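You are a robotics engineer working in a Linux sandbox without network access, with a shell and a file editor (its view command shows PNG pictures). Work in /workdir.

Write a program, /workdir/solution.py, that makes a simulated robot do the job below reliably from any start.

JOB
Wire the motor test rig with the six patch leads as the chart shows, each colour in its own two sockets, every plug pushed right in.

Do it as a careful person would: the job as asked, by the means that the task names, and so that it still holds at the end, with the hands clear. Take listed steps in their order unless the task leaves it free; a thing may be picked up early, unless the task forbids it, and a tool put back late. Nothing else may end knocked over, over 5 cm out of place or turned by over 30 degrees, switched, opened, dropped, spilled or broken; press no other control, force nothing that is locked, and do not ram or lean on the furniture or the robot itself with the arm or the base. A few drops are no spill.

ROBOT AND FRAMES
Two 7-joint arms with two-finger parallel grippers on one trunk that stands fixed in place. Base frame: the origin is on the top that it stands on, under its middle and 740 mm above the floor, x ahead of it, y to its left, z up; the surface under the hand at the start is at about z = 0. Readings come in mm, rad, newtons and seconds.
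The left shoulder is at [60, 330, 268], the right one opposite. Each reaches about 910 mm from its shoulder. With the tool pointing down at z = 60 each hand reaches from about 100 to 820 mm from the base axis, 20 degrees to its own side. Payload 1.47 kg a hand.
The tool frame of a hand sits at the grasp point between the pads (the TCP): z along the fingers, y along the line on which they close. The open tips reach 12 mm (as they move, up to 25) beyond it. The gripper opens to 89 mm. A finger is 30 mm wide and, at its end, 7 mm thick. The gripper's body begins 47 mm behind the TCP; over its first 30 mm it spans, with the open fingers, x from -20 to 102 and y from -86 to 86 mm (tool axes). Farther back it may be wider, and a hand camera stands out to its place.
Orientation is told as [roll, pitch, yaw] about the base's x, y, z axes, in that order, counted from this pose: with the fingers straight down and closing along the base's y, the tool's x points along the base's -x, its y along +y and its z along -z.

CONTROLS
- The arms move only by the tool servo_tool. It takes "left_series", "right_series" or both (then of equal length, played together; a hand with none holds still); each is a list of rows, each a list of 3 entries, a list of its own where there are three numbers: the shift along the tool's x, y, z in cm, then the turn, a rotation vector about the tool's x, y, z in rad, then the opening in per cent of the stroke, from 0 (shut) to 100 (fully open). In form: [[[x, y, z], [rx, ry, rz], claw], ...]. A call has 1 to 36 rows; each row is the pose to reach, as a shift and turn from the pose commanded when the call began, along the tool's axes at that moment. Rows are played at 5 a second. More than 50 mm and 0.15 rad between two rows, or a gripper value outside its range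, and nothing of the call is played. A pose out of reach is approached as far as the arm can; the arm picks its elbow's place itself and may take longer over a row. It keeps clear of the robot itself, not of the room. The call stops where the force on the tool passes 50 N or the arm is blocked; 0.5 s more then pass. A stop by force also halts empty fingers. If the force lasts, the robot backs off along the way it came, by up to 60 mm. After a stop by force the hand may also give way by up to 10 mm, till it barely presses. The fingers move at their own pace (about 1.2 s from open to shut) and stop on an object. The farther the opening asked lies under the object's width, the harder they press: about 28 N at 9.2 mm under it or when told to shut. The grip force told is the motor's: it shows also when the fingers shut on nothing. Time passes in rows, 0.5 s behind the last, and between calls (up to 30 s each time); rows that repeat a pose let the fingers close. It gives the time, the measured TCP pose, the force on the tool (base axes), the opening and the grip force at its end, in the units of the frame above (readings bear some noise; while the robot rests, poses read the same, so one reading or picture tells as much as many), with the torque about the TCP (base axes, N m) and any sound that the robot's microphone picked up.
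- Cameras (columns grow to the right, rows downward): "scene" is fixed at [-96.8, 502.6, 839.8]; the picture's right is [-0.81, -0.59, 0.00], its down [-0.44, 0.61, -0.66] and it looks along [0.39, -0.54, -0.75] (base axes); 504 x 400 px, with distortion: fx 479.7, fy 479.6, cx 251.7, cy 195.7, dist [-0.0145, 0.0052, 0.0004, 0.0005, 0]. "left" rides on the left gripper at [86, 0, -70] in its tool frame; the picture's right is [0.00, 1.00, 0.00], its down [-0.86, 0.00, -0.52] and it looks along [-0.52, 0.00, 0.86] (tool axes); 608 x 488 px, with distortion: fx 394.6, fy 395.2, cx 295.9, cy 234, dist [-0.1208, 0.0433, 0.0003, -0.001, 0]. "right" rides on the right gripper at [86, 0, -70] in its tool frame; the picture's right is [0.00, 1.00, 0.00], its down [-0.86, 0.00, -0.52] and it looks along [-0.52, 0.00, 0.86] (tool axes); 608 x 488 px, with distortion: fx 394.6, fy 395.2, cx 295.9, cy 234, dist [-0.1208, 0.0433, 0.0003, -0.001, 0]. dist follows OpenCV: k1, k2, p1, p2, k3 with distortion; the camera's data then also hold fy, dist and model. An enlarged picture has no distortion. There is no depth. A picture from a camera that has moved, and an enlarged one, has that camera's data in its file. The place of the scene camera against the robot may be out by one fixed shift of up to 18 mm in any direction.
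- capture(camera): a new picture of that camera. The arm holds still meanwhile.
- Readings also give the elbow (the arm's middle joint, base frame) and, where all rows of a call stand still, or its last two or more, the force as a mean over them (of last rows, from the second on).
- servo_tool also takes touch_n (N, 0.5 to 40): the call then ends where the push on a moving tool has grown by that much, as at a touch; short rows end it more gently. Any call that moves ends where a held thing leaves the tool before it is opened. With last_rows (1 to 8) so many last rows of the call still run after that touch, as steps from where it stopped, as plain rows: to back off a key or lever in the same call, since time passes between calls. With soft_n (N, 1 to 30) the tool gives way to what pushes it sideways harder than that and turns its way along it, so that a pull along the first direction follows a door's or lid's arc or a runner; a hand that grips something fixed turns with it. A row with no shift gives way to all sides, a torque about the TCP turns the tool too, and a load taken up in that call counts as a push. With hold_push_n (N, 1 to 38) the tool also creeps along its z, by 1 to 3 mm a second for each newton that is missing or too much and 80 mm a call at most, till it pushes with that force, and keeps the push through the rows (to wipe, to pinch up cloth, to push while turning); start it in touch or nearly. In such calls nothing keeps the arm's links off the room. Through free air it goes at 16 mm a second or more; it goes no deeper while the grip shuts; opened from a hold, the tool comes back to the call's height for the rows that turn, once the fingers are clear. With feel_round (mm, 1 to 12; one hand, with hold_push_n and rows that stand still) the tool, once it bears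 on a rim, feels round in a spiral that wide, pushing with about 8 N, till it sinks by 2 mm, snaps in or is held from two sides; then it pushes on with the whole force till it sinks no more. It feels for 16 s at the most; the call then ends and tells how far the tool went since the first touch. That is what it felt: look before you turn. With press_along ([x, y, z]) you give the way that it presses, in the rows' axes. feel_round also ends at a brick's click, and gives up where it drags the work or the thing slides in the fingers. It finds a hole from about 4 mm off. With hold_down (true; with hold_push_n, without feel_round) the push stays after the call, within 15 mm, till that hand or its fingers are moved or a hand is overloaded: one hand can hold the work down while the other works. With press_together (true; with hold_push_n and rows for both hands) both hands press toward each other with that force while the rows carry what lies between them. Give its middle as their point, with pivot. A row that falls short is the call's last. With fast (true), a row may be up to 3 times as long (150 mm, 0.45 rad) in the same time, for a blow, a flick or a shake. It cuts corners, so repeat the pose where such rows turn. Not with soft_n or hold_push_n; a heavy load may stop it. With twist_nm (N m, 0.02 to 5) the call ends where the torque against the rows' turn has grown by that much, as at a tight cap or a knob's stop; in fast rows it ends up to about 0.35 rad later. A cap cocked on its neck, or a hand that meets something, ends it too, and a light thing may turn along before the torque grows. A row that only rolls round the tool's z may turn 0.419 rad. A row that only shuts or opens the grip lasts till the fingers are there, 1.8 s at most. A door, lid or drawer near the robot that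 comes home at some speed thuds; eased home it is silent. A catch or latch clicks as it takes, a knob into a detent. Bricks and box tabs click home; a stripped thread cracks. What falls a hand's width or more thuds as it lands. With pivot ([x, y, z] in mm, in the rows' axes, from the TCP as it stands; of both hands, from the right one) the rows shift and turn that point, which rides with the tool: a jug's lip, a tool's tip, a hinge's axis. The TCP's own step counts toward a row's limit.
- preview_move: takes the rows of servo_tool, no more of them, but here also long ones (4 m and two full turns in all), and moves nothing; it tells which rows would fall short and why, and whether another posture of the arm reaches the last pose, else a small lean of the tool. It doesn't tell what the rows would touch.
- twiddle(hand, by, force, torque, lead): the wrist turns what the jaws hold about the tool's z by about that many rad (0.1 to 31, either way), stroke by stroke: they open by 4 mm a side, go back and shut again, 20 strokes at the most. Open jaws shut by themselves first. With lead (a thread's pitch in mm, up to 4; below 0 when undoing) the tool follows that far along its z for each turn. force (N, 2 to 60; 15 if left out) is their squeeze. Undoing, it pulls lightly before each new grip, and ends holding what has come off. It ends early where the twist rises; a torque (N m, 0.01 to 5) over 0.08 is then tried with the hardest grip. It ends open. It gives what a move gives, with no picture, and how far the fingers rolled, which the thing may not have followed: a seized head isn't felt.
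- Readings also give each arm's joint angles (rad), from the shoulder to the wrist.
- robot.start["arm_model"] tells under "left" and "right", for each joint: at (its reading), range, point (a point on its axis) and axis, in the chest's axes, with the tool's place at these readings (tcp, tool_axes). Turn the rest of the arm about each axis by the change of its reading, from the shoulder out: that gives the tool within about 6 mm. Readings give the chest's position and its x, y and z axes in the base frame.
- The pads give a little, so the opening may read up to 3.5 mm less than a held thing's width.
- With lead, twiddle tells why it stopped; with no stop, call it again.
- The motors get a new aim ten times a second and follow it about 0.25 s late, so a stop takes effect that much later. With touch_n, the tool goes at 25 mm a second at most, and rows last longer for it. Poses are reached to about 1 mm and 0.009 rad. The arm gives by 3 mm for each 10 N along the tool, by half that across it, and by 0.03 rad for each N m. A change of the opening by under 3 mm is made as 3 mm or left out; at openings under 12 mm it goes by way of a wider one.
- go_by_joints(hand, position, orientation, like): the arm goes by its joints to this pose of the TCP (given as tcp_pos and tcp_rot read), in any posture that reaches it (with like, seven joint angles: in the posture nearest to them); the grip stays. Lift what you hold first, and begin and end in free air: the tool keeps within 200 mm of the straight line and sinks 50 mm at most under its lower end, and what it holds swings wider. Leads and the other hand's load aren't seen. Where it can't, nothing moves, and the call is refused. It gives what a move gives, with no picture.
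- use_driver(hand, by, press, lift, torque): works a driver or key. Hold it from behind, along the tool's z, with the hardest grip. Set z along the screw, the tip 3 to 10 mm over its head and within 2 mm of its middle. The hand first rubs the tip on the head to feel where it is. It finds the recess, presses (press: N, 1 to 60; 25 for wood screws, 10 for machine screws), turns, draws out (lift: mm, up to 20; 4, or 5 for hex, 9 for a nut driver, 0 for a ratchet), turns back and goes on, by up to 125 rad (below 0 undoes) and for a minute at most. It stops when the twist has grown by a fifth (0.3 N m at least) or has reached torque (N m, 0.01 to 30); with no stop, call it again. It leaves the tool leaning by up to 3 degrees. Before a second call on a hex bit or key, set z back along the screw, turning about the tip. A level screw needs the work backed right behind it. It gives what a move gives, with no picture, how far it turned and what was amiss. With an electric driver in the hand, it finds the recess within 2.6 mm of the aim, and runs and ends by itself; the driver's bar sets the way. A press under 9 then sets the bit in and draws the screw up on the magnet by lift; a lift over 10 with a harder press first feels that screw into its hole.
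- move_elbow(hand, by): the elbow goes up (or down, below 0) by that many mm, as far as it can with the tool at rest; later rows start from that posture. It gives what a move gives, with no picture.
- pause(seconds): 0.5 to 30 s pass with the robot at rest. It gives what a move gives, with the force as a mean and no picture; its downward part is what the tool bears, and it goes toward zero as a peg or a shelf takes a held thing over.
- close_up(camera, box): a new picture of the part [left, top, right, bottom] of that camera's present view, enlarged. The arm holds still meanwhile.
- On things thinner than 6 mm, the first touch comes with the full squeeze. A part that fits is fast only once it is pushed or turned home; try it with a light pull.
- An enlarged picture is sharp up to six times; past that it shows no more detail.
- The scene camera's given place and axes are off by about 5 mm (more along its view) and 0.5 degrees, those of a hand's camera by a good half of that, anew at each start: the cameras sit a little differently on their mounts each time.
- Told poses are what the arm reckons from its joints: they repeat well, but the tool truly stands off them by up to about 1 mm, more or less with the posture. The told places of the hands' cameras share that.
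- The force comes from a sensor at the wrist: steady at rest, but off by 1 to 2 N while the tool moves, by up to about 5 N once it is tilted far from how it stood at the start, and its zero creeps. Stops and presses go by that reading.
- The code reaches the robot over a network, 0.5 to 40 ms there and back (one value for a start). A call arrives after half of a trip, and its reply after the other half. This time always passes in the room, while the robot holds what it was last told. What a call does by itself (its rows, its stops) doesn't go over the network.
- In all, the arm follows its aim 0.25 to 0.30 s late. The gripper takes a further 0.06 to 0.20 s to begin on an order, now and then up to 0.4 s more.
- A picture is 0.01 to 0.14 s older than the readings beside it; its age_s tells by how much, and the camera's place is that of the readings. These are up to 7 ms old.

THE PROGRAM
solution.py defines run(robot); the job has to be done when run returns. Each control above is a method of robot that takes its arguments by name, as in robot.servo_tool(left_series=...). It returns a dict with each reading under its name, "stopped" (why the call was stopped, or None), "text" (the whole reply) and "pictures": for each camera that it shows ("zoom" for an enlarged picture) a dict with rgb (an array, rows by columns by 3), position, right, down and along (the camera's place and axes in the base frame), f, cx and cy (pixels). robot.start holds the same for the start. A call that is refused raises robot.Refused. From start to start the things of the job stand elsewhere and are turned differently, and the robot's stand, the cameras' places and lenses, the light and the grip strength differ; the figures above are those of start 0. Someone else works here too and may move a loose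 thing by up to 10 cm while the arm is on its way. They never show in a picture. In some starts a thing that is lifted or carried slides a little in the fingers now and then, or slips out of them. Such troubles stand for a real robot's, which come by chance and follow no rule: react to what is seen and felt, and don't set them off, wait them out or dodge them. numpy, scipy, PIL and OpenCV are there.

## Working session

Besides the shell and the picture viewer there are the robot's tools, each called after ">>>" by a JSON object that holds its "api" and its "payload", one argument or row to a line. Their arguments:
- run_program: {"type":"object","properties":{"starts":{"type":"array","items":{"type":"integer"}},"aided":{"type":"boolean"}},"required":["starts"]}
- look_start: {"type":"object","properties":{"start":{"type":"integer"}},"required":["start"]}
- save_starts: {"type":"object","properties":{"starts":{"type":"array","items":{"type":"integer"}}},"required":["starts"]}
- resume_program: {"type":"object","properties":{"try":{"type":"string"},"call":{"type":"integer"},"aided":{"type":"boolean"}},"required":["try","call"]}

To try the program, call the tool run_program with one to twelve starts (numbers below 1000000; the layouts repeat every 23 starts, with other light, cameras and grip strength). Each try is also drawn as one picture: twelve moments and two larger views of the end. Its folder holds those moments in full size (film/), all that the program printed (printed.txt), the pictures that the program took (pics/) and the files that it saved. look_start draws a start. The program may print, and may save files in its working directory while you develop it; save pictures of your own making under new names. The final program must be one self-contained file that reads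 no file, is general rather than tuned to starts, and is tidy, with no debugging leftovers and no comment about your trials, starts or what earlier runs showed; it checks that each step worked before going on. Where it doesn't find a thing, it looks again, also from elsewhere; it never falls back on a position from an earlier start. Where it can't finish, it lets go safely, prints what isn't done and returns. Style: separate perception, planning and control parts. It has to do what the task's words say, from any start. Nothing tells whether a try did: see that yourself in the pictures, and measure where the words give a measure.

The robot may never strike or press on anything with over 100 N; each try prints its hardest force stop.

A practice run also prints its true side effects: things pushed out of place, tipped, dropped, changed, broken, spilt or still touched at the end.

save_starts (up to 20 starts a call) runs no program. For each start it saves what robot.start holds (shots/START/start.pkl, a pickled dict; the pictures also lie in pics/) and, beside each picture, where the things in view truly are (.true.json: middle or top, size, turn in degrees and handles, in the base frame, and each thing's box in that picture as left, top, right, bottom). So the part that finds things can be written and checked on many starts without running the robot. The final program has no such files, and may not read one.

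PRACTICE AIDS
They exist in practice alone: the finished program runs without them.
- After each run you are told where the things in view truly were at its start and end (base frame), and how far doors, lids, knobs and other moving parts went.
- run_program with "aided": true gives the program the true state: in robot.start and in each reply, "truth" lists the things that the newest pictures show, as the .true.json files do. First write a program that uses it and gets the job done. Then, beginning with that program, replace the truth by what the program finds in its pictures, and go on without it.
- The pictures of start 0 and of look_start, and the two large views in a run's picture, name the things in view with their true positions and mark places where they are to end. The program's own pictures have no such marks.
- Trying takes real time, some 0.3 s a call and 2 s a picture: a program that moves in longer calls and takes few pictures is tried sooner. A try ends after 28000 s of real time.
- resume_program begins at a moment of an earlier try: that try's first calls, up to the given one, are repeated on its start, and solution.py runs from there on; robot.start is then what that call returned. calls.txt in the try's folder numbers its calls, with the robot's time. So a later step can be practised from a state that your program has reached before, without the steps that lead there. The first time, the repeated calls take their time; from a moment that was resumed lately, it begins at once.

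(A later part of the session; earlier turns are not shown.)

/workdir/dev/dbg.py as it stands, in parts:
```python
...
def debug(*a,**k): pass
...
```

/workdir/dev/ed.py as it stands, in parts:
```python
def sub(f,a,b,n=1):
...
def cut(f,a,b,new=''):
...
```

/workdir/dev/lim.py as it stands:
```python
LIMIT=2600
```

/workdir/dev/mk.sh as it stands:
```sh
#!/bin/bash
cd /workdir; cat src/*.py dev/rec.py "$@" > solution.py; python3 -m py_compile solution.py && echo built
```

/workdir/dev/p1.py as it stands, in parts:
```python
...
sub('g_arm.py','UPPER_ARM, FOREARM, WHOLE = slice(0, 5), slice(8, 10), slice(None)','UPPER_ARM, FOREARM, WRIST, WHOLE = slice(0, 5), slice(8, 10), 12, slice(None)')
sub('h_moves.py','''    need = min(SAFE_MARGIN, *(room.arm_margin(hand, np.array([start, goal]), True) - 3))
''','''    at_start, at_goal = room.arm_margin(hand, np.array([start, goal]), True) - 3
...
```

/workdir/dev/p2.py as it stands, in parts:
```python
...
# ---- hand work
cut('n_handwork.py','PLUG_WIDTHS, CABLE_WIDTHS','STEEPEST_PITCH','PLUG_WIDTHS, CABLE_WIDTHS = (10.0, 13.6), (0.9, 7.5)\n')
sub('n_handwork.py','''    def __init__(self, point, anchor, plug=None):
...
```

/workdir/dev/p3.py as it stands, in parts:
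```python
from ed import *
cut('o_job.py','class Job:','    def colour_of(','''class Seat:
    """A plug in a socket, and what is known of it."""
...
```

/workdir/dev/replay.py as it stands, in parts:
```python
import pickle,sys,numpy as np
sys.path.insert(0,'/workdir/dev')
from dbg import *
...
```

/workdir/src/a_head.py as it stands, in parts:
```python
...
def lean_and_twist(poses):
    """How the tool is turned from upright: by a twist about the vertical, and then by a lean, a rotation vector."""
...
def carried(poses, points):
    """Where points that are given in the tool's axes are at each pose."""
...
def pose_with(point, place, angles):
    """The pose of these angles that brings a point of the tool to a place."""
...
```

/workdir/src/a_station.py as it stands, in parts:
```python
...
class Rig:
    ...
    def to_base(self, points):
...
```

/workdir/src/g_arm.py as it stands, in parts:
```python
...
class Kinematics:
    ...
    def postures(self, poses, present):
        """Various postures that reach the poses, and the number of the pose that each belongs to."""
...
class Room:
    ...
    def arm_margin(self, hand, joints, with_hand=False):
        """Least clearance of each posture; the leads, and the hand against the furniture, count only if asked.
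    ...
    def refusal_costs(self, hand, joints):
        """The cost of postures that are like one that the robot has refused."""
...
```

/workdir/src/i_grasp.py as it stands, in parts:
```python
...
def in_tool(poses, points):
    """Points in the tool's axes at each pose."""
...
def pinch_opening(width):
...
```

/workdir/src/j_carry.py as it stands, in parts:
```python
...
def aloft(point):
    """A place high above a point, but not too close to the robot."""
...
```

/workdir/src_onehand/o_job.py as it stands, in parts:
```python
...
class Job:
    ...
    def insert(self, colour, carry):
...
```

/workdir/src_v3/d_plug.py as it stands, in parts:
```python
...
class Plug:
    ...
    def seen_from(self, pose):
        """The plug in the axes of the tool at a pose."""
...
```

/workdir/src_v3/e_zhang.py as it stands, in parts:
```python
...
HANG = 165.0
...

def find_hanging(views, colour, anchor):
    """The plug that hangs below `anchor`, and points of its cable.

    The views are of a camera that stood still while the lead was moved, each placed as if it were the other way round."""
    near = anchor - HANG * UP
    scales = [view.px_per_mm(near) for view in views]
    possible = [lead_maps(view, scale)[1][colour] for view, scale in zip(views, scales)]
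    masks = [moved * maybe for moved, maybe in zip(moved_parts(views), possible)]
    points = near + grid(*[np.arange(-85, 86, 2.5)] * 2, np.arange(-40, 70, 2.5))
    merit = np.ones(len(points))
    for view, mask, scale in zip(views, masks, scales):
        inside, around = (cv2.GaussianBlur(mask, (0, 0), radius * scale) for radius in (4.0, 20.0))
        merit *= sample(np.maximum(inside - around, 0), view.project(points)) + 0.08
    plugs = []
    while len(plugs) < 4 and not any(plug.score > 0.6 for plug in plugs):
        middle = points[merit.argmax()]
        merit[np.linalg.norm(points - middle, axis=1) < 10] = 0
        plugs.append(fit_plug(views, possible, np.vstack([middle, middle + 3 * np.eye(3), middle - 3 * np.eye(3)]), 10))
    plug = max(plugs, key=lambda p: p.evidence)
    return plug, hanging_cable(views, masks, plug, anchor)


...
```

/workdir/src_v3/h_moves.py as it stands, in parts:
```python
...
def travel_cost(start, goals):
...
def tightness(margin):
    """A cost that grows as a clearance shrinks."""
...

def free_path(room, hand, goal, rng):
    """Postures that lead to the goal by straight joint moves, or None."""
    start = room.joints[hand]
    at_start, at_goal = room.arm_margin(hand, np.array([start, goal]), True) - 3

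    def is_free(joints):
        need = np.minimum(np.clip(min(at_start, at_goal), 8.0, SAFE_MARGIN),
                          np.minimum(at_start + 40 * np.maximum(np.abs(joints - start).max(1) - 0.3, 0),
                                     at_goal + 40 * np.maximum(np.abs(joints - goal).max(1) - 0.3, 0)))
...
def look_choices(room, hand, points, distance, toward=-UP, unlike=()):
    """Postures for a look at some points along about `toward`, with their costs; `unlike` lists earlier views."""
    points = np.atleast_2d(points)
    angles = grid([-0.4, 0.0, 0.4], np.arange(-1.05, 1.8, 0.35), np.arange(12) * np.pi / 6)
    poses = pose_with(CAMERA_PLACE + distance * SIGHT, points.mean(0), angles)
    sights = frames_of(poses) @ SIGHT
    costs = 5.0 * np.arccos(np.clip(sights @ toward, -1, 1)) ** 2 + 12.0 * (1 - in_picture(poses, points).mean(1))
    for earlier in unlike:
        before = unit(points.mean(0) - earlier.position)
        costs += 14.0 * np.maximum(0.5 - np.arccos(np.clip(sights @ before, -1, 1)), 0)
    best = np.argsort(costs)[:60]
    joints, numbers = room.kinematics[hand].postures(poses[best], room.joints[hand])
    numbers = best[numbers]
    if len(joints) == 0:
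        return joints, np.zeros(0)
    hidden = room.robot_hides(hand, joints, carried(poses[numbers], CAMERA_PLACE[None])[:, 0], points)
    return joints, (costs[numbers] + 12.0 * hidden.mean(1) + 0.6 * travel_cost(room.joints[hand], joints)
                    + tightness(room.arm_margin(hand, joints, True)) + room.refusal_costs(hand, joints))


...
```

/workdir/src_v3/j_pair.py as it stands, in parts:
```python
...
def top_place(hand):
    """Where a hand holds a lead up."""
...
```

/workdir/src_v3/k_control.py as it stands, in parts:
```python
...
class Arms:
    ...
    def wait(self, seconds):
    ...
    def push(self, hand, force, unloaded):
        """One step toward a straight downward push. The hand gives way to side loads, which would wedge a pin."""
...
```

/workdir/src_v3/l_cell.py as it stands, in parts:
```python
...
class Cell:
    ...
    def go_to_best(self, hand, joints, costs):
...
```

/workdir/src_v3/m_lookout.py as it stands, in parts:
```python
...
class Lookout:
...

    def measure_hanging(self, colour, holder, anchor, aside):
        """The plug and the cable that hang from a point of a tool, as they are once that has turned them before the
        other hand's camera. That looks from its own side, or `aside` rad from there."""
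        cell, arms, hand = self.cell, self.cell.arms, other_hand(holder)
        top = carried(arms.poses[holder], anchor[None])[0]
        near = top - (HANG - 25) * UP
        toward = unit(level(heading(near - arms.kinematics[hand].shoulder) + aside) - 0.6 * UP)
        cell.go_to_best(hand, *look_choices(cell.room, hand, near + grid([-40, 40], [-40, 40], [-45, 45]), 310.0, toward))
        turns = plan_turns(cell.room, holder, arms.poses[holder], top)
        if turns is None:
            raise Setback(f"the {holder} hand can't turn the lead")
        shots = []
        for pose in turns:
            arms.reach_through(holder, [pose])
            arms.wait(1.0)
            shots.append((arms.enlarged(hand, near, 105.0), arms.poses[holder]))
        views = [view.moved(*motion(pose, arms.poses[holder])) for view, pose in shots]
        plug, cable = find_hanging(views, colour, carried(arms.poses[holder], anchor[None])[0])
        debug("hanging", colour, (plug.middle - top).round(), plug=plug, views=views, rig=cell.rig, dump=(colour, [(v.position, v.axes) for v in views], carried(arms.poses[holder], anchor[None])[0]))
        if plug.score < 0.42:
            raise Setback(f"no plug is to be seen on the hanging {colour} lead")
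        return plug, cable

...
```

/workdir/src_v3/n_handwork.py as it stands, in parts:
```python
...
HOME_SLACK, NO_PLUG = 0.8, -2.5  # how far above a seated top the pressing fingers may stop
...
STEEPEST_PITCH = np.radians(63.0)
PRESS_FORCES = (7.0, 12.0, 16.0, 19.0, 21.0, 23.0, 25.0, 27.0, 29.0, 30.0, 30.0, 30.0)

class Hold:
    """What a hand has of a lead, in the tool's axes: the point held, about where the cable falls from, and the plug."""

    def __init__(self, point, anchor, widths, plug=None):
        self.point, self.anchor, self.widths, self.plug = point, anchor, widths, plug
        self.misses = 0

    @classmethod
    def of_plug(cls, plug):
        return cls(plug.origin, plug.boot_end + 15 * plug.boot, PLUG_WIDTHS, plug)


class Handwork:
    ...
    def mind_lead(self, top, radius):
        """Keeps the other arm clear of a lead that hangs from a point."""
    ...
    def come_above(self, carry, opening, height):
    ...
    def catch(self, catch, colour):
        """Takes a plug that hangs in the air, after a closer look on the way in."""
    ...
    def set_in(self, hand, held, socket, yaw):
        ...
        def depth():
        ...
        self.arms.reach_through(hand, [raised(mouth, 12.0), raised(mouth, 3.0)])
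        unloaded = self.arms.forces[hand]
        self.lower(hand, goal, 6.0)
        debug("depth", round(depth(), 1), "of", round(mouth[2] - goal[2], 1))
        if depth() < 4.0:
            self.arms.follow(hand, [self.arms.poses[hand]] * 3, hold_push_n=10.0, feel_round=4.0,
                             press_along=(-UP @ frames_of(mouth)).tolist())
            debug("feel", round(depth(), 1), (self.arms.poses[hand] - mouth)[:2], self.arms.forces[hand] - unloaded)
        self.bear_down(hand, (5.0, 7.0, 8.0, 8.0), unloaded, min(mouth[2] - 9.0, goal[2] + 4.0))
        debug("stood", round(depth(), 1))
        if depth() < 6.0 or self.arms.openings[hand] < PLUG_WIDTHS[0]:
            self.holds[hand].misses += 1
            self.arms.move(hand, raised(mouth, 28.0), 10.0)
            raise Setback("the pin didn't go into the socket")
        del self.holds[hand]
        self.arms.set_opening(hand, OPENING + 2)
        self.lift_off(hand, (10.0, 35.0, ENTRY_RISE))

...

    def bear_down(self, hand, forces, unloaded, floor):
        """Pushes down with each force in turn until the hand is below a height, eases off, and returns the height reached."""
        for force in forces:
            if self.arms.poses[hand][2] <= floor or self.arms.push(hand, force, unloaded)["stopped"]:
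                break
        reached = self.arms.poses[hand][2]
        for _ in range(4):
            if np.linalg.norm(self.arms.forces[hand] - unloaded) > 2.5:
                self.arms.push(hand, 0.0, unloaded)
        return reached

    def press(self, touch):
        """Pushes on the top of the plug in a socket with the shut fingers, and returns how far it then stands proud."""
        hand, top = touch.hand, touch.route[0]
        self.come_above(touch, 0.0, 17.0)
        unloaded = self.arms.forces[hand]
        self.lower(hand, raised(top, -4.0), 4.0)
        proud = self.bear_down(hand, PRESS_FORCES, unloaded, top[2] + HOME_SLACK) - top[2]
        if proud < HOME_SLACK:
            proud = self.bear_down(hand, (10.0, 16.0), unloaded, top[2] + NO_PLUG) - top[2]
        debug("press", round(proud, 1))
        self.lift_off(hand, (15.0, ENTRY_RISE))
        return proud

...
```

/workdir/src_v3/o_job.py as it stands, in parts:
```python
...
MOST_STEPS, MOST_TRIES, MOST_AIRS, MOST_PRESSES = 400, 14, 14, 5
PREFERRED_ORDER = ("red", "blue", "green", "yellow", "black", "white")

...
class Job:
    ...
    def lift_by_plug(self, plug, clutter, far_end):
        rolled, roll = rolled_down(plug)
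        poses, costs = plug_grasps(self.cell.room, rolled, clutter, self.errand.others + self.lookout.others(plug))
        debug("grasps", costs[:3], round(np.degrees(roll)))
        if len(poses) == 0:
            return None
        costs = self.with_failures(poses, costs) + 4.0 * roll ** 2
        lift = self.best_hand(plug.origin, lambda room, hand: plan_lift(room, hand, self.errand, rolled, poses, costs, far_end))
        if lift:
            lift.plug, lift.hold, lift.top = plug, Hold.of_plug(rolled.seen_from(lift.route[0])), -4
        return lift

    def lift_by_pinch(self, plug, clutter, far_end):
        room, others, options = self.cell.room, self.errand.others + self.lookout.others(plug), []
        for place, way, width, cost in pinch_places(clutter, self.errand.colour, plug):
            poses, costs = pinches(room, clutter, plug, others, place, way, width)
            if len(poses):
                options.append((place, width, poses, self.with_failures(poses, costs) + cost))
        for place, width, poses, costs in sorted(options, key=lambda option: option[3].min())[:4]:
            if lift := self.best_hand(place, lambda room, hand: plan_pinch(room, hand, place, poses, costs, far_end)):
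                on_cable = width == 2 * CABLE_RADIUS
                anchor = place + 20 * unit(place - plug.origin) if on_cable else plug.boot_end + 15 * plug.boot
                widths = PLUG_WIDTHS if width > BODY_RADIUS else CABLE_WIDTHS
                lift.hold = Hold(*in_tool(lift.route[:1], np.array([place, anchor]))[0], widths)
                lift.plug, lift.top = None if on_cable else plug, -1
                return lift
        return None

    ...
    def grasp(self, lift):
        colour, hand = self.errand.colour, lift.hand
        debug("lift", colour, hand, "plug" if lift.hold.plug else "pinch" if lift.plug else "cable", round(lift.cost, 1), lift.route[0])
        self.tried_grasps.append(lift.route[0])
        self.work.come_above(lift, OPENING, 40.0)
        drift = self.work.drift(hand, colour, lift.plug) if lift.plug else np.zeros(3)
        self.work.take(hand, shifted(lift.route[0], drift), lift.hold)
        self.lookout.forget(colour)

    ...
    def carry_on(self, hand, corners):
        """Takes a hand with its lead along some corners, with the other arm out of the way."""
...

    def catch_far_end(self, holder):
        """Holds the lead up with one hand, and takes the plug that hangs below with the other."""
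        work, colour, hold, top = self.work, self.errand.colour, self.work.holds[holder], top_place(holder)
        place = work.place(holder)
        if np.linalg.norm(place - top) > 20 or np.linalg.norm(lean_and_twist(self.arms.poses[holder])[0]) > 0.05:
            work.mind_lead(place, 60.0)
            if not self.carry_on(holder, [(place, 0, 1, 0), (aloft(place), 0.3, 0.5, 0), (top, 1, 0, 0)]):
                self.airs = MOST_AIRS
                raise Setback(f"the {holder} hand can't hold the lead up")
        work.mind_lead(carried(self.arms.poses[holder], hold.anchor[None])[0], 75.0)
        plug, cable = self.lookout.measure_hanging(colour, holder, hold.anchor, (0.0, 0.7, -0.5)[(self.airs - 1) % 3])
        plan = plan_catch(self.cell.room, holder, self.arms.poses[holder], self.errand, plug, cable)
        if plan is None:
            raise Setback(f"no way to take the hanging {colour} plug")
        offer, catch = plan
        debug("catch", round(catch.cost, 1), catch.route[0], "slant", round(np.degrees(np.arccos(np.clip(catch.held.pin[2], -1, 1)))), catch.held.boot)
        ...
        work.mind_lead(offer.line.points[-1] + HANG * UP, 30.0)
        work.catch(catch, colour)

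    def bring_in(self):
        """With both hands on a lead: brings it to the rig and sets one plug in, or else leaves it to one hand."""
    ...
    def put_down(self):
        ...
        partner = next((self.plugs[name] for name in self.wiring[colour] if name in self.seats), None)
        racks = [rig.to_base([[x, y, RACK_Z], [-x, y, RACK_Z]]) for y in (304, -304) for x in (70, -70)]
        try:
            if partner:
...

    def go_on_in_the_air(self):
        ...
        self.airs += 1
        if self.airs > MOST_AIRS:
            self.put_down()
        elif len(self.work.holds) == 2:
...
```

```bash
cd /workdir/dev; cat > /tmp/e.py <<'E'
import sys; sys.path.insert(0,'/workdir/dev')
from ed import *
# hanging
sub('e_zhang.py','def find_hanging(views, colour, anchor):\n    """The plug that hangs below `anchor`, and','def find_hanging(views, colour, anchor, hang):\n    """The plug that hangs about `hang` mm below `anchor`, and')
sub('e_zhang.py','near = anchor - HANG * UP','near = anchor - hang * UP')
sub('e_zhang.py','np.arange(-40, 70, 2.5))','np.arange(-45, min(70, hang - 45), 2.5))')
sub('m_lookout.py','def measure_hanging(self, colour, holder, anchor, aside):','def measure_hanging(self, colour, holder, anchor, hang, aside):')
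sub('m_lookout.py','near = top - (HANG - 25) * UP','near = top - (hang - 25) * UP')
sub('m_lookout.py','anchor[None])[0])\n        debug("hanging"','anchor[None])[0], hang)\n        debug("hanging"')
sub('n_handwork.py','''    """What a hand has of a lead, in the tool's axes: the point held, about where the cable falls from, and the plug."""

    def __init__(self, point, anchor, widths, plug=None):
        self.point, self.anchor, self.widths, self.plug = point, anchor, widths, plug
        self.misses = 0
''','''    """What a hand has of a lead, in the tool's axes: the point held, about where the cable falls from, and the plug;
    and about how far below that the other plug hangs."""

    def __init__(self, point, anchor, widths, plug=None, hang=HANG):
        self.point, self.anchor, self.widths, self.plug, self.hang = point, anchor, widths, plug, hang
        self.misses = self.looks = 0
''')
# set_in
sub('n_handwork.py','''        self.bear_down(hand, (5.0, 7.0, 8.0, 8.0), unloaded, min(mouth[2] - 9.0, goal[2] + 4.0))
''','''        self.bear_down(hand, (5.0, 7.0, 8.0, 8.0), unloaded, mouth[2] - 7.0)
        if depth() > 6.0:
            self.bear_down(hand, LODGING_FORCES, unloaded, goal[2] + 0.7)
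        self.ease_off(hand, unloaded)
''')
cut('n_handwork.py','    def bear_down','    def press(','''    def bear_down(self, hand, forces, unloaded, floor):
        """Pushes down with each force in turn until the hand is below a height, and returns the height reached."""
        for force in forces:
            if self.arms.poses[hand][2] <= floor or self.arms.push(hand, force, unloaded)["stopped"]:
                break
        return self.arms.poses[hand][2]

    def ease_off(self, hand, unloaded):
        for _ in range(4):
            if np.linalg.norm(self.arms.forces[hand] - unloaded) > 2.5:
                self.arms.push(hand, 0.0, unloaded)

''')
sub('n_handwork.py','''        if proud < HOME_SLACK:
            proud = self.bear_down(hand, (10.0, 16.0), unloaded, top[2] + NO_PLUG) - top[2]
''','''        self.ease_off(hand, unloaded)
        if proud < HOME_SLACK:
            proud = self.bear_down(hand, (10.0, 16.0), unloaded, top[2] + NO_PLUG) - top[2]
            self.ease_off(hand, unloaded)
''')
sub('n_handwork.py','PRESS_FORCES = ','LODGING_FORCES = (7.0, 9.0, 11.0, 12.0, 12.0)  # enough for the pin\'s spring to catch, so that the cable can\'t lift it out\nPRESS_FORCES = ')
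# job
sub('o_job.py','''                lift.hold = Hold(*in_tool(lift.route[:1], np.array([place, anchor]))[0], widths)
                lift.plug, lift.top = None if on_cable else plug, -1
''','''                lift.hold = Hold(*in_tool(lift.route[:1], np.array([place, anchor]))[0], widths, hang=HANG - 40 * on_cable)
                lift.plug, lift.top, lift.opening = None if on_cable else plug, -1, pinch_opening(width)
''')
sub('o_job.py','''            lift.plug, lift.hold, lift.top = plug, Hold.of_plug(rolled.seen_from(lift.route[0])), -4
''','''            lift.plug, lift.top, lift.opening = plug, -4, OPENING
            lift.hold = Hold.of_plug(rolled.seen_from(lift.route[0]))
''')
sub('o_job.py','self.work.come_above(lift, OPENING, 40.0)','self.work.come_above(lift, lift.opening, 40.0)')
sub('o_job.py','key=lambda option: option[3].min())[:4]:','key=lambda option: option[3].min())[:7]:')
cut('o_job.py','    def catch_far_end','        plan = plan_catch','''    def hold_up(self, hand):
        """Brings a hand upright to where it holds a lead up: along a line, or else in another posture."""
        work, room, top = self.work, self.cell.room, top_place(hand)
        place = work.place(hand)
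        if np.linalg.norm(place - top) < 20 and np.linalg.norm(lean_and_twist(self.arms.poses[hand])[0]) < 0.05:
            return
        work.mind_lead(place, 60.0)
        if not self.carry_on(hand, [(place, 0, 1, 0), (aloft(place), 0.3, 0.5, 0), (top, 1, 0, 0)]):
            room.lead = None
            poses = pose_with(work.holds[hand].point, top, UPRIGHT[::3, 3:])
            joints = room.kinematics[hand].postures(poses, room.joints[hand])[0]
            self.cell.go_to_best(hand, joints, posture_costs(room, hand, joints) + 0.2 * joints[:, 6] ** 2)
            self.arms.wait(1.5)

    def catch_far_end(self, holder):
        """Holds the lead up with one hand, and takes the plug that hangs below with the other."""
        work, colour, hold = self.work, self.errand.colour, self.work.holds[holder]
        aside, shorter = HANGING_LOOKS[hold.looks]
        hold.looks += 1
        self.hold_up(holder)
        work.mind_lead(carried(self.arms.poses[holder], hold.anchor[None])[0], 75.0)
        plug, cable = self.lookout.measure_hanging(colour, holder, hold.anchor, hold.hang - shorter, aside)
''')
sub('o_job.py','        work.catch(catch, colour)\n','        work.catch(catch, colour)\n        hold.looks = 0\n')
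sub('o_job.py','        if self.airs > MOST_AIRS:\n','        if self.airs > MOST_AIRS or self.work.holds[hand].looks == len(HANGING_LOOKS):\n')
sub('o_job.py','PREFERRED_ORDER =','HANGING_LOOKS = ((0.0, 0), (0.7, 40), (-0.5, 0), (0.3, 60), (-0.2, 20))  # from how far aside, and how much higher up\nPREFERRED_ORDER =')
sub('o_job.py','racks = [rig.to_base([[x, y, RACK_Z], [-x, y, RACK_Z]]) for y in (304, -304) for x in (70, -70)]',
 'racks = [rig.to_base([[35 + x, y, RACK_Z], [35 - x, y, RACK_Z]]) for y in (304, -304) for x in (60, -60)]')
sub('h_moves.py','def free_path','''def posture_costs(room, hand, joints):
    """The cost of going through free air to each posture."""
    return (0.6 * travel_cost(room.joints[hand], joints) + tightness(room.arm_margin(hand, joints, True))
            + room.refusal_costs(hand, joints))


def free_path''')
sub('h_moves.py','''    return joints, (costs[numbers] + 12.0 * hidden.mean(1) + 0.6 * travel_cost(room.joints[hand], joints)
                    + tightness(room.arm_margin(hand, joints, True)) + room.refusal_costs(hand, joints))''',
'''    return joints, costs[numbers] + 12.0 * hidden.mean(1) + posture_costs(room, hand, joints)''')
E
python3 /tmp/e.py; time python3 t.py 1
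```

```text
 (280, -115) yel t124 c0.7 s45 3s d7.8 4s touch 0.9 p0.0 1
 (330, -15) red t71 c0.5 s0 2s d1.8 4s touch 0.3 p0.0 1
 (330, -65) bla t22 c1.4 s55 2s d0.5 4s touch 0.4 p0.0 1
 (330, -115) blu t146 c2.9 s61 6s d4.0 5s touch 0.7 p0.0 2
 (330, -215) yel t44 c1.2 s34 3s d1.0 2s touch 1.3 p0.0 2
 (280, -265) blu t123 c4.6 s44 22s d7.5 3s touch 2.3 p0.7 1
 (280, -265) bla t86 c0.8 s19 3s d6.3 3s touch 2.1 p0.7 2
 (330, -15) bla t84 c0.5 s20 2s d3.3 4s touch 0.9 p0.0 1
 (330, -315) red t38 c1.8 s54 2s d4.1 5s touch 1.7 p0.7 1
 (330, -315) bla t121 c1.2 s45 2s d4.2 3s touch 2.6 p-0.3 2
 (330, -15) blu t133 c1.0 s45 2s d8.5 3s touch 2.5 p-0.3 2
real	1m36.077s
user	1m36.066s
sys	0m0.164s
```

```bash
cd /workdir; dev/mk.sh dev/main.py dev/lim.py; cp solution.py /tmp/sol_037.py
```

```text
built
```

>>> {"api": "run_program", "payload": {
  "starts": [30,31,36,39,40,42,44,45,46,29,35,25],
  "aided": true
}}

```text
start 30: the program ran to its end; ended at 1661 s after 1028 calls; force stops 0; side effects: none; picture: runs/037_start30/film.png
truly, at the start (base frame, mm): red patch lead middle [244.0, 295.0, 30.0]; red banana plug middle [152.0, 270.0, 8.0], turned 11.0 degrees; red banana plug middle [341.0, 313.0, 40.0], turned -174.0 degrees; black patch lead middle [370.0, 232.0, 27.0]; black banana plug middle [308.0, 275.0, 25.0], turned -129.0 degrees; black banana plug middle [463.0, 206.0, 8.0], turned -150.0 degrees; white patch lead middle [425.0, 293.0, 24.0]; white banana plug middle [326.0, 275.0, 31.0], turned 10.0 degrees; white banana plug middle [517.0, 291.0, 7.0], turned 141.0 degrees; yellow patch lead middle [496.0, -282.0, 14.0]; yellow banana plug middle [403.0, -312.0, 35.0], turned 15.0 degrees; yellow banana plug middle [590.0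, -260.0, 7.0], turned 168.0 degrees; blue patch lead middle [378.0, -297.0, 23.0]; blue banana plug middle [322.0, -330.0, 26.0], turned -18.0 degrees; blue banana plug middle [356.0, -283.0, 26.0], turned 80.0 degrees; green patch lead middle [460.0, -391.0, 13.0]
truly, at the end (base frame, mm): red patch lead middle [406.0, 82.0, 47.0]; red banana plug middle [383.0, 40.0, 46.0], turned 47.0 degrees; red banana plug middle [355.0, 137.0, 46.0], turned -31.0 degrees; black patch lead middle [262.0, 100.0, 50.0]; black banana plug middle [304.0, 136.0, 46.0], turned -53.0 degrees; black banana plug middle [245.0, 40.0, 46.0], turned 134.0 degrees; white patch lead middle [245.0, 57.0, 53.0]; white banana plug middle [245.0, -13.0, 46.0], turned 149.0 degrees; white banana plug middle [256.0, 137.0, 46.0], turned -24.0 degrees; yellow patch lead middle [335.0, -23.0, 35.0]; yellow banana plug middle [302.0, 37.0, 46.0], turned -1.0 degrees; yellow banana plug middle [376.0, -67.0, 46.0], turned 178.0 degrees; blue patch lead middle [300.0, -134.0, 52.0]; blue banana plug middle [296.0, -71.0, 46.0], turned -118.0 degrees; blue banana plug middle [255.0, -167.0, 46.0], turned 36.0 degrees; green patch lead middle [251.0, -111.0, 45.0]
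END 12 checked 12 sim 1661 real 2736 cpu 338

start 31: the program ran to its end; ended at 1880 s after 1179 calls; force stops 0; side effects: none; picture: runs/037_start31/film.png
truly, at the start (base frame, mm): red patch lead middle [347.0, 308.0, 24.0]; red banana plug middle [304.0, 298.0, 26.0], turned 90.0 degrees; red banana plug middle [352.0, 323.0, 27.0], turned 110.0 degrees; black patch lead middle [407.0, 222.0, 14.0]; black banana plug middle [313.0, 254.0, 29.0], turned -27.0 degrees; black banana plug middle [504.0, 202.0, 5.0], turned 173.0 degrees; white patch lead middle [428.0, 290.0, 24.0]; white banana plug middle [331.0, 269.0, 27.0], turned 15.0 degrees; white banana plug middle [497.0, 287.0, 6.0], turned 54.0 degrees; yellow patch lead middle [406.0, -342.0, 23.0]; yellow banana plug middle [312.0, -322.0, 26.0], turned -17.0 degrees; yellow banana plug middle [482.0, -308.0, 6.0], turned -98.0 degrees; blue patch lead middle [345.0, -330.0, 22.0]; blue banana plug middle [262.0, -340.0, 26.0], turned 69.0 degrees; blue banana plug middle [427.0, -348.0, 26.0], turned -104.0 degrees; green patch lead middle [349.0, -459.0, 3.0]
truly, at the end (base frame, mm): red patch lead middle [358.0, 77.0, 58.0]; red banana plug middle [348.0, 137.0, 46.0], turned -152.0 degrees; red banana plug middle [376.0, 36.0, 46.0], turned -161.0 degrees; black patch lead middle [320.0, 76.0, 62.0]; black banana plug middle [305.0, 137.0, 46.0], turned -25.0 degrees; black banana plug middle [252.0, 37.0, 46.0], turned 0.0 degrees; white patch lead middle [224.0, 70.0, 46.0]; white banana plug middle [248.0, 140.0, 46.0], turned 168.0 degrees; white banana plug middle [247.0, -11.0, 46.0], turned 113.0 degrees; yellow patch lead middle [350.0, 0.0, 57.0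]; yellow banana plug middle [376.0, -65.0, 46.0], turned 153.0 degrees; yellow banana plug middle [301.0, 35.0, 46.0], turned -30.0 degrees; blue patch lead middle [297.0, -133.0, 67.0]; blue banana plug middle [255.0, -171.0, 46.0], turned -35.0 degrees; blue banana plug middle [300.0, -71.0, 46.0], turned -59.0 degrees; green patch lead middle [275.0, -120.0, 54.0]
END 12 checked 12 sim 1880 real 3060 cpu 389

start 36: the program ran to its end; ended at 1931 s after 1281 calls; force stops 2, the hardest at 50 N; side effects: none; picture: runs/037_start36/film.png
truly, at the start (base frame, mm): red patch lead middle [443.0, 365.0, 2.0]; red banana plug middle [342.0, 374.0, 6.0], turned -5.0 degrees; red banana plug middle [518.0, 347.0, 5.0], turned 70.0 degrees; black patch lead middle [372.0, 220.0, 17.0]; black banana plug middle [310.0, 254.0, 26.0], turned -148.0 degrees; black banana plug middle [471.0, 209.0, 6.0], turned -158.0 degrees; white patch lead middle [330.0, 285.0, 24.0]; white banana plug middle [430.0, 289.0, 24.0], turned 180.0 degrees; yellow patch lead middle [421.0, -325.0, 25.0]; yellow banana plug middle [321.0, -317.0, 27.0], turned -7.0 degrees; yellow banana plug middle [513.0, -321.0, 9.0], turned -100.0 degrees; blue patch lead middle [269.0, -279.0, 20.0]; blue banana plug middle [184.0, -241.0, 6.0], turned -40.0 degrees; blue banana plug middle [346.0, -295.0, 25.0], turned -81.0 degrees; green patch lead middle [342.0, -443.0, 5.0]; green banana plug middle [261.0, -431.0, 6.0], turned 42.0 degrees
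truly, at the end (base frame, mm): red patch lead middle [368.0, 95.0, 46.0]; red banana plug middle [376.0, 37.0, 46.0], turned -176.0 degrees; black patch lead middle [269.0, 94.0, 51.0]; black banana plug middle [300.0, 135.0, 46.0], turned -115.0 degrees; white patch lead middle [269.0, 50.0, 60.0]; white banana plug middle [251.0, 135.0, 46.0], turned -105.0 degrees; white banana plug middle [252.0, -14.0, 46.0], turned 13.0 degrees; blue patch lead middle [279.0, -127.0, 51.0]; blue banana plug middle [255.0, -167.0, 46.0], turned 30.0 degrees; green patch lead middle [243.0, -147.0, 52.0]; green banana plug middle [308.0, -168.0, 46.0], turned 172.0 degrees
END 12 checked 12 sim 1931 real 3053 cpu 333

start 39: the program ran to its end; ended at 2213 s after 1362 calls; force stops 0; side effects: none; picture: runs/037_start39/film.png
truly, at the start (base frame, mm): red patch lead middle [285.0, 43.0, 33.0]; red banana plug middle [251.0, 48.0, 25.0], turned -149.0 degrees; red banana plug middle [305.0, 68.0, 26.0], turned 26.0 degrees; black patch lead middle [352.0, -15.0, 27.0]; black banana plug middle [253.0, -10.0, 26.0], turned -7.0 degrees; black banana plug middle [425.0, 7.0, 6.0], turned -83.0 degrees; white patch lead middle [365.0, 45.0, 25.0]; white banana plug middle [265.0, 44.0, 33.0], turned -4.0 degrees; white banana plug middle [440.0, 48.0, 10.0], turned 49.0 degrees; yellow patch lead middle [280.0, -573.0, 24.0]; yellow banana plug middle [180.0, -569.0, 24.0], turned 0.0 degrees; yellow banana plug middle [380.0, -569.0, 24.0], turned 180.0 degrees; blue patch lead middle [294.0, -555.0, 26.0]; blue banana plug middle [210.0, -596.0, 26.0], turned 21.0 degrees; blue banana plug middle [308.0, -540.0, 28.0], turned 66.0 degrees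; green patch lead middle [194.0, -622.0, 21.0]
truly, at the end (base frame, mm): red patch lead middle [345.0, -164.0, 48.0]; red banana plug middle [306.0, -110.0, 46.0], turned 10.0 degrees; red banana plug middle [334.0, -213.0, 47.0], turned 5.0 degrees; black patch lead middle [232.0, -142.0, 57.0]; black banana plug middle [251.0, -107.0, 46.0], turned 107.0 degrees; black banana plug middle [200.0, -210.0, 46.0], turned 55.0 degrees; white patch lead middle [218.0, -179.0, 53.0]; white banana plug middle [205.0, -109.0, 47.0], turned 34.0 degrees; white banana plug middle [202.0, -264.0, 46.0], turned 18.0 degrees; yellow patch lead middle [268.0, -299.0, 59.0]; yellow banana plug middle [248.0, -217.0, 46.0], turned -87.0 degrees; yellow banana plug middle [326.0, -319.0, 46.0], turned -153.0 degrees; blue patch lead middle [216.0, -388.0, 59.0]; blue banana plug middle [249.0, -321.0, 46.0], turned -74.0 degrees; blue banana plug middle [198.0, -419.0, 46.0], turned 176.0 degrees; green patch lead middle [223.0, -360.0, 65.0]
END 12 checked 12 sim 2213 real 3493 cpu 483

start 40: the program ran to its end; ended at 1750 s after 1128 calls; force stops 0; side effects: none; picture: runs/037_start40/film.png
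truly, at the start (base frame, mm): red patch lead middle [522.0, 226.0, 13.0]; red banana plug middle [423.0, 232.0, 26.0], turned -2.0 degrees; red banana plug middle [598.0, 232.0, 11.0], turned -82.0 degrees; black patch lead middle [254.0, 127.0, 22.0]; black banana plug middle [181.0, 129.0, 9.0], turned -149.0 degrees; black banana plug middle [353.0, 144.0, 26.0], turned -161.0 degrees; white patch lead middle [247.0, 161.0, 24.0]; white banana plug middle [179.0, 175.0, 6.0], turned 42.0 degrees; white banana plug middle [303.0, 156.0, 37.0], turned -64.0 degrees; yellow patch lead middle [330.0, -423.0, 24.0]; yellow banana plug middle [430.0, -419.0, 24.0], turned -180.0 degrees; blue patch lead middle [348.0, -453.0, 24.0]; blue banana plug middle [300.0, -416.0, 29.0], turned -43.0 degrees; blue banana plug middle [349.0, -394.0, 26.0], turned -53.0 degrees; green patch lead middle [271.0, -456.0, 23.0]; green banana plug middle [368.0, -484.0, 25.0], turned 161.0 degrees
truly, at the end (base frame, mm): red patch lead middle [381.0, -9.0, 46.0]; red banana plug middle [356.0, 38.0, 46.0], turned -8.0 degrees; red banana plug middle [378.0, -59.0, 46.0], turned 113.0 degrees; black patch lead middle [272.0, -32.0, 50.0]; black banana plug middle [245.0, -60.0, 46.0], turned 129.0 degrees; black banana plug middle [304.0, 35.0, 46.0], turned -68.0 degrees; white patch lead middle [216.0, -40.0, 52.0]; white banana plug middle [246.0, -112.0, 46.0], turned 119.0 degrees; white banana plug middle [249.0, 36.0, 46.0], turned -135.0 degrees; yellow patch lead middle [372.0, -83.0, 55.0]; yellow banana plug middle [381.0, -163.0, 46.0], turned 75.0 degrees; blue patch lead middle [244.0, -234.0, 46.0]; blue banana plug middle [248.0, -269.0, 46.0], turned 179.0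 degrees; blue banana plug middle [295.0, -170.0, 46.0], turned -134.0 degrees; green patch lead middle [310.0, -209.0, 65.0]; green banana plug middle [252.0, -168.0, 46.0], turned -13.0 degrees
END 12 checked 12 sim 1750 real 2782 cpu 353

start 42: the program ran to its end; ended at 1541 s after 980 calls; force stops 0; side effects: none; picture: runs/037_start42/film.png
truly, at the start (base frame, mm): red patch lead middle [326.0, 305.0, 35.0]; red banana plug middle [306.0, 286.0, 28.0], turned -55.0 degrees; red banana plug middle [353.0, 324.0, 26.0], turned 95.0 degrees; black patch lead middle [425.0, 227.0, 18.0]; black banana plug middle [327.0, 215.0, 20.0], turned 8.0 degrees; black banana plug middle [515.0, 242.0, 7.0], turned -179.0 degrees; white patch lead middle [330.0, 285.0, 24.0]; white banana plug middle [230.0, 289.0, 24.0], turned 0.0 degrees; white banana plug middle [430.0, 289.0, 24.0], turned -180.0 degrees; yellow patch lead middle [416.0, -296.0, 22.0]; yellow banana plug middle [316.0, -313.0, 26.0], turned 7.0 degrees; yellow banana plug middle [488.0, -293.0, 8.0], turned 61.0 degrees; blue patch lead middle [438.0, -282.0, 20.0]; blue banana plug middle [338.0, -284.0, 26.0], turned 2.0 degrees; blue banana plug middle [518.0, -266.0, 6.0], turned -66.0 degrees; green patch lead middle [277.0, -325.0, 27.0]
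truly, at the end (base frame, mm): red patch lead middle [371.0, 117.0, 49.0]; red banana plug middle [356.0, 138.0, 46.0], turned -11.0 degrees; red banana plug middle [378.0, 40.0, 46.0], turned 116.0 degrees; black patch lead middle [265.0, 114.0, 49.0]; black banana plug middle [246.0, 40.0, 46.0], turned 119.0 degrees; black banana plug middle [298.0, 140.0, 46.0], turned 162.0 degrees; white patch lead middle [209.0, 58.0, 44.0]; white banana plug middle [249.0, 136.0, 46.0], turned -136.0 degrees; white banana plug middle [244.0, -14.0, 46.0], turned 159.0 degrees; yellow patch lead middle [322.0, -10.0, 49.0]; yellow banana plug middle [376.0, -67.0, 46.0], turned 179.0 degrees; yellow banana plug middle [300.0, 40.0, 46.0], turned 53.0 degrees; blue patch lead middle [280.0, -114.0, 47.0]; blue banana plug middle [249.0, -166.0, 46.0], turned 133.0 degrees; blue banana plug middle [295.0, -70.0, 46.0], turned -133.0 degrees; green patch lead middle [244.0, -150.0, 48.0]
END 12 checked 12 sim 1541 real 2613 cpu 343

start 44: the program ran to its end; ended at 2688 s after 1598 calls; force stops 3, the hardest at 50 N; side effects: none; picture: runs/037_start44/film.png
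truly, at the start (base frame, mm): red patch lead middle [334.0, 209.0, 23.0]; red banana plug middle [302.0, 202.0, 28.0], turned 56.0 degrees; red banana plug middle [353.0, 224.0, 26.0], turned 80.0 degrees; black patch lead middle [355.0, 190.0, 38.0]; black banana plug middle [357.0, 174.0, 37.0], turned 75.0 degrees; black banana plug middle [357.0, 185.0, 26.0], turned 158.0 degrees; white patch lead middle [264.0, 173.0, 28.0]; white banana plug middle [175.0, 176.0, 8.0], turned -48.0 degrees; white banana plug middle [363.0, 186.0, 37.0], turned -172.0 degrees; yellow patch lead middle [402.0, -427.0, 22.0]; yellow banana plug middle [310.0, -409.0, 25.0], turned -42.0 degrees; yellow banana plug middle [489.0, -418.0, 7.0], turned -140.0 degrees; blue patch lead middle [312.0, -336.0, 8.0]; blue banana plug middle [395.0, -338.0, 10.0], turned 112.0 degrees; green patch lead middle [252.0, -456.0, 24.0]; green banana plug middle [154.0, -468.0, 7.0], turned 31.0 degrees
truly, at the end (base frame, mm): red patch lead middle [361.0, 3.0, 55.0]; red banana plug middle [356.0, 39.0, 46.0], turned -1.0 degrees; red banana plug middle [383.0, -60.0, 46.0], turned 45.0 degrees; black patch lead middle [397.0, -374.0, 34.0]; black banana plug middle [381.0, -401.0, 27.0], turned 110.0 degrees; black banana plug middle [429.0, -410.0, 26.0], turned 13.0 degrees; white patch lead middle [244.0, -43.0, 46.0]; white banana plug middle [255.0, 36.0, 46.0], turned -50.0 degrees; white banana plug middle [244.0, -115.0, 48.0], turned -174.0 degrees; yellow patch lead middle [342.0, -129.0, 49.0]; yellow banana plug middle [383.0, -165.0, 46.0], turned 34.0 degrees; yellow banana plug middle [300.0, -66.0, 46.0], turned -59.0 degrees; blue patch lead middle [314.0, -222.0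, 65.0]; blue banana plug middle [256.0, -269.0, 46.0], turned -4.0 degrees; blue banana plug middle [301.0, -170.0, 46.0], turned -48.0 degrees; green patch lead middle [236.0, -234.0, 55.0]
END 10 checked 0 sim 2688 real 4388 cpu 636

start 45: the program ran to its end; ended at 1784 s after 1131 calls; force stops 0; side effects: none; picture: runs/037_start45/film.png
truly, at the start (base frame, mm): red patch lead middle [256.0, 128.0, 21.0]; red banana plug middle [164.0, 120.0, 8.0], turned -32.0 degrees; red banana plug middle [353.0, 155.0, 22.0], turned -164.0 degrees; black patch lead middle [388.0, 39.0, 26.0]; black banana plug middle [287.0, 29.0, 27.0], turned 6.0 degrees; black banana plug middle [476.0, 34.0, 8.0], turned 139.0 degrees; white patch lead middle [382.0, 106.0, 23.0]; white banana plug middle [307.0, 98.0, 26.0], turned 137.0 degrees; white banana plug middle [481.0, 98.0, 16.0], turned -173.0 degrees; yellow patch lead middle [226.0, -505.0, 27.0]; yellow banana plug middle [144.0, -507.0, 9.0], turned 130.0 degrees; yellow banana plug middle [326.0, -513.0, 30.0], turned 176.0 degrees; blue patch lead middle [331.0, -492.0, 24.0]; blue banana plug middle [306.0, -512.0, 26.0], turned 62.0 degrees; blue banana plug middle [346.0, -484.0, 26.0], turned 162.0 degrees; green patch lead middle [263.0, -553.0, 23.0]
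truly, at the end (base frame, mm): red patch lead middle [377.0, -108.0, 56.0]; red banana plug middle [376.0, -162.0, 46.0], turned 161.0 degrees; red banana plug middle [356.0, -60.0, 46.0], turned 9.0 degrees; black patch lead middle [276.0, -95.0, 51.0]; black banana plug middle [245.0, -160.0, 46.0], turned 131.0 degrees; black banana plug middle [305.0, -63.0, 46.0], turned -33.0 degrees; white patch lead middle [232.0, -136.0, 54.0]; white banana plug middle [249.0, -64.0, 46.0], turned -136.0 degrees; white banana plug middle [244.0, -214.0, 46.0], turned 158.0 degrees; yellow patch lead middle [326.0, -226.0, 51.0]; yellow banana plug middle [296.0, -166.0, 46.0], turned -127.0 degrees; yellow banana plug middle [376.0, -269.0, 46.0], turned -153.0 degrees; blue patch lead middle [279.0, -318.0, 61.0]; blue banana plug middle [248.0, -368.0, 46.0], turned 162.0 degrees; blue banana plug middle [302.0, -268.0, 46.0], turned -7.0 degrees; green patch lead middle [288.0, -324.0, 58.0]
END 12 checked 12 sim 1784 real 2901 cpu 352

start 46: the program ran to its end; ended at 2251 s after 1400 calls; force stops 0; side effects: none; picture: runs/037_start46/film.png
truly, at the start (base frame, mm): red patch lead middle [272.0, 312.0, 24.0]; red banana plug middle [175.0, 304.0, 9.0], turned 41.0 degrees; red banana plug middle [373.0, 315.0, 26.0], turned -178.0 degrees; black patch lead middle [406.0, 225.0, 17.0]; black banana plug middle [314.0, 255.0, 26.0], turned -5.0 degrees; black banana plug middle [472.0, 203.0, 6.0], turned -103.0 degrees; white patch lead middle [330.0, 285.0, 24.0]; white banana plug middle [230.0, 289.0, 24.0], turned 0.0 degrees; white banana plug middle [430.0, 289.0, 24.0], turned 180.0 degrees; yellow patch lead middle [330.0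, -323.0, 24.0]; yellow banana plug middle [230.0, -319.0, 24.0], turned 0.0 degrees; yellow banana plug middle [430.0, -319.0, 24.0], turned 180.0 degrees; blue patch lead middle [356.0, -329.0, 26.0]; blue banana plug middle [304.0, -309.0, 26.0], turned 50.0 degrees; blue banana plug middle [351.0, -294.0, 26.0], turned -32.0 degrees; green patch lead middle [391.0, -347.0, 29.0]
truly, at the end (base frame, mm): red patch lead middle [372.0, 88.0, 69.0]; red banana plug middle [380.0, 41.0, 46.0], turned 89.0 degrees; red banana plug middle [356.0, 138.0, 46.0], turned -18.0 degrees; black patch lead middle [282.0, 81.0, 59.0]; black banana plug middle [251.0, 35.0, 46.0], turned -32.0 degrees; black banana plug middle [299.0, 137.0, 46.0], turned -150.0 degrees; white patch lead middle [220.0, 50.0, 46.0]; white banana plug middle [244.0, -14.0, 46.0], turned 169.0 degrees; white banana plug middle [249.0, 137.0, 46.0], turned -146.0 degrees; yellow patch lead middle [310.0, -33.0, 60.0]; yellow banana plug middle [300.0, 33.0, 46.0], turned -61.0 degrees; yellow banana plug middle [376.0, -67.0, 46.0], turned 174.0 degrees; blue patch lead middle [284.0, -154.0, 47.0]; blue banana plug middle [255.0, -171.0, 46.0], turned -34.0 degrees; blue banana plug middle [296.0, -71.0, 46.0], turned -119.0 degrees; green patch lead middle [254.0, -149.0, 47.0]
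END 12 checked 12 sim 2251 real 3508 cpu 556

start 29: the program ran to its end; ended at 2606 s after 1589 calls; force stops 1, the hardest at 50 N; side effects: none; picture: runs/037_start29/film.png
truly, at the start (base frame, mm): red patch lead middle [335.0, 204.0, 29.0]; red banana plug middle [298.0, 205.0, 28.0], turned 92.0 degrees; red banana plug middle [351.0, 222.0, 29.0], turned 100.0 degrees; black patch lead middle [257.0, 139.0, 23.0]; black banana plug middle [161.0, 137.0, 7.0], turned 57.0 degrees; black banana plug middle [357.0, 128.0, 26.0], turned 176.0 degrees; white patch lead middle [255.0, 179.0, 23.0]; white banana plug middle [169.0, 176.0, 8.0], turned -56.0 degrees; white banana plug middle [355.0, 192.0, 28.0], turned -171.0 degrees; yellow patch lead middle [274.0, -404.0, 29.0]; yellow banana plug middle [190.0, -393.0, 7.0], turned -44.0 degrees; yellow banana plug middle [374.0, -400.0, 27.0], turned -175.0 degrees; blue patch lead middle [341.0, -426.0, 34.0]; blue banana plug middle [305.0, -415.0, 26.0], turned 22.0 degrees; blue banana plug middle [335.0, -384.0, 33.0], turned -134.0 degrees; green patch lead middle [267.0, -463.0, 30.0]
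truly, at the end (base frame, mm): red patch lead middle [369.0, -30.0, 57.0]; red banana plug middle [381.0, -59.0, 46.0], turned 78.0 degrees; red banana plug middle [355.0, 36.0, 46.0], turned -41.0 degrees; black patch lead middle [300.0, -9.0, 50.0]; black banana plug middle [299.0, 37.0, 46.0], turned -150.0 degrees; black banana plug middle [250.0, -60.0, 46.0], turned 52.0 degrees; white patch lead middle [228.0, -42.0, 51.0]; white banana plug middle [248.0, 39.0, 46.0], turned -174.0 degrees; white banana plug middle [245.0, -113.0, 46.0], turned 148.0 degrees; yellow patch lead middle [371.0, -91.0, 46.0]; yellow banana plug middle [302.0, -62.0, 46.0], turned 14.0 degrees; yellow banana plug middle [383.0, -165.0, 46.0], turned 32.0 degrees; blue patch lead middle [284.0, -228.0, 51.0]; blue banana plug middle [255.0, -271.0, 46.0], turned -30.0 degrees; blue banana plug middle [294.0, -167.0, 46.0], turned 179.0 degrees; green patch lead middle [282.0, -227.0, 47.0]
END 12 checked 0 sim 2606 real 4097 cpu 571

start 35: the program ran to its end; ended at 1599 s after 964 calls; force stops 0; side effects: none; picture: runs/037_start35/film.png
truly, at the start (base frame, mm): red patch lead middle [280.0, 79.0, 24.0]; red banana plug middle [180.0, 83.0, 24.0], turned 0.0 degrees; red banana plug middle [380.0, 83.0, 24.0], turned 180.0 degrees; black patch lead middle [345.0, 11.0, 22.0]; black banana plug middle [264.0, 13.0, 26.0], turned 93.0 degrees; black banana plug middle [428.0, -37.0, 19.0], turned 112.0 degrees; white patch lead middle [413.0, 44.0, 19.0]; white banana plug middle [314.0, 58.0, 26.0], turned -12.0 degrees; white banana plug middle [486.0, 58.0, 6.0], turned -34.0 degrees; yellow patch lead middle [265.0, -649.0, 18.0];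 yellow banana plug middle [211.0, -688.0, 6.0], turned -110.0 degrees; yellow banana plug middle [305.0, -586.0, 26.0], turned 9.0 degrees; blue patch lead middle [278.0, -557.0, 24.0]; blue banana plug middle [251.0, -557.0, 25.0], turned 120.0 degrees; blue banana plug middle [304.0, -542.0, 26.0], turned 8.0 degrees; green patch lead middle [182.0, -617.0, 23.0]
truly, at the end (base frame, mm): red patch lead middle [359.0, -139.0, 59.0]; red banana plug middle [306.0, -111.0, 46.0], turned 1.0 degrees; red banana plug middle [332.0, -210.0, 46.0], turned 61.0 degrees; black patch lead middle [258.0, -170.0, 70.0]; black banana plug middle [253.0, -115.0, 46.0], turned -79.0 degrees; black banana plug middle [202.0, -213.0, 46.0], turned -2.0 degrees; white patch lead middle [203.0, -196.0, 60.0]; white banana plug middle [205.0, -114.0, 46.0], turned -40.0 degrees; white banana plug middle [196.0, -262.0, 46.0], turned 121.0 degrees; yellow patch lead middle [295.0, -278.0, 58.0]; yellow banana plug middle [330.0, -321.0, 46.0], turned -87.0 degrees; yellow banana plug middle [248.0, -217.0, 46.0], turned -94.0 degrees; blue patch lead middle [209.0, -359.0, 58.0]; blue banana plug middle [248.0, -321.0, 46.0], turned -93.0 degrees; blue banana plug middle [200.0, -416.0, 46.0], turned 121.0 degrees; green patch lead middle [227.0, -364.0, 61.0]
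END 12 checked 12 sim 1599 real 2642 cpu 358

start 25: the program ran to its end; ended at 1608 s after 1047 calls; force stops 0; side effects: none; picture: runs/037_start25/film.png
truly, at the start (base frame, mm): red patch lead middle [408.0, 362.0, 3.0]; red banana plug middle [308.0, 374.0, 6.0], turned -7.0 degrees; red banana plug middle [486.0, 335.0, 6.0], turned 85.0 degrees; black patch lead middle [391.0, 239.0, 25.0]; black banana plug middle [290.0, 232.0, 26.0], turned 4.0 degrees; black banana plug middle [479.0, 238.0, 9.0], turned 133.0 degrees; white patch lead middle [420.0, 288.0, 22.0]; white banana plug middle [320.0, 304.0, 26.0], turned -9.0 degrees; white banana plug middle [515.0, 278.0, 8.0], turned -131.0 degrees; yellow patch lead middle [420.0, -294.0, 23.0]; yellow banana plug middle [319.0, -296.0, 27.0], turned 4.0 degrees; yellow banana plug middle [519.0, -294.0, 8.0], turned -176.0 degrees; blue patch lead middle [418.0, -240.0, 5.0]; blue banana plug middle [320.0, -250.0, 21.0], turned 4.0 degrees; blue banana plug middle [502.0, -249.0, 7.0], turned 104.0 degrees; green patch lead middle [385.0, -388.0, 3.0]
truly, at the end (base frame, mm): red patch lead middle [375.0, 85.0, 56.0]; red banana plug middle [376.0, 37.0, 46.0], turned -180.0 degrees; red banana plug middle [355.0, 137.0, 46.0], turned -28.0 degrees; black patch lead middle [290.0, 66.0, 46.0]; black banana plug middle [305.0, 136.0, 46.0], turned -39.0 degrees; black banana plug middle [252.0, 38.0, 46.0], turned 16.0 degrees; white patch lead middle [217.0, 72.0, 59.0]; white banana plug middle [248.0, 139.0, 46.0], turned 176.0 degrees; white banana plug middle [246.0, -12.0, 46.0], turned 121.0 degrees; yellow patch lead middle [318.0, -5.0, 49.0]; yellow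 banana plug middle [376.0, -67.0, 46.0], turned -177.0 degrees; yellow banana plug middle [300.0, 40.0, 46.0], turned 62.0 degrees; blue patch lead middle [250.0, -105.0, 47.0]; blue banana plug middle [297.0, -71.0, 46.0], turned -104.0 degrees; blue banana plug middle [249.0, -166.0, 46.0], turned 135.0 degrees; green patch lead middle [287.0, -113.0, 51.0]
END 12 checked 12 sim 1608 real 2675 cpu 324
```

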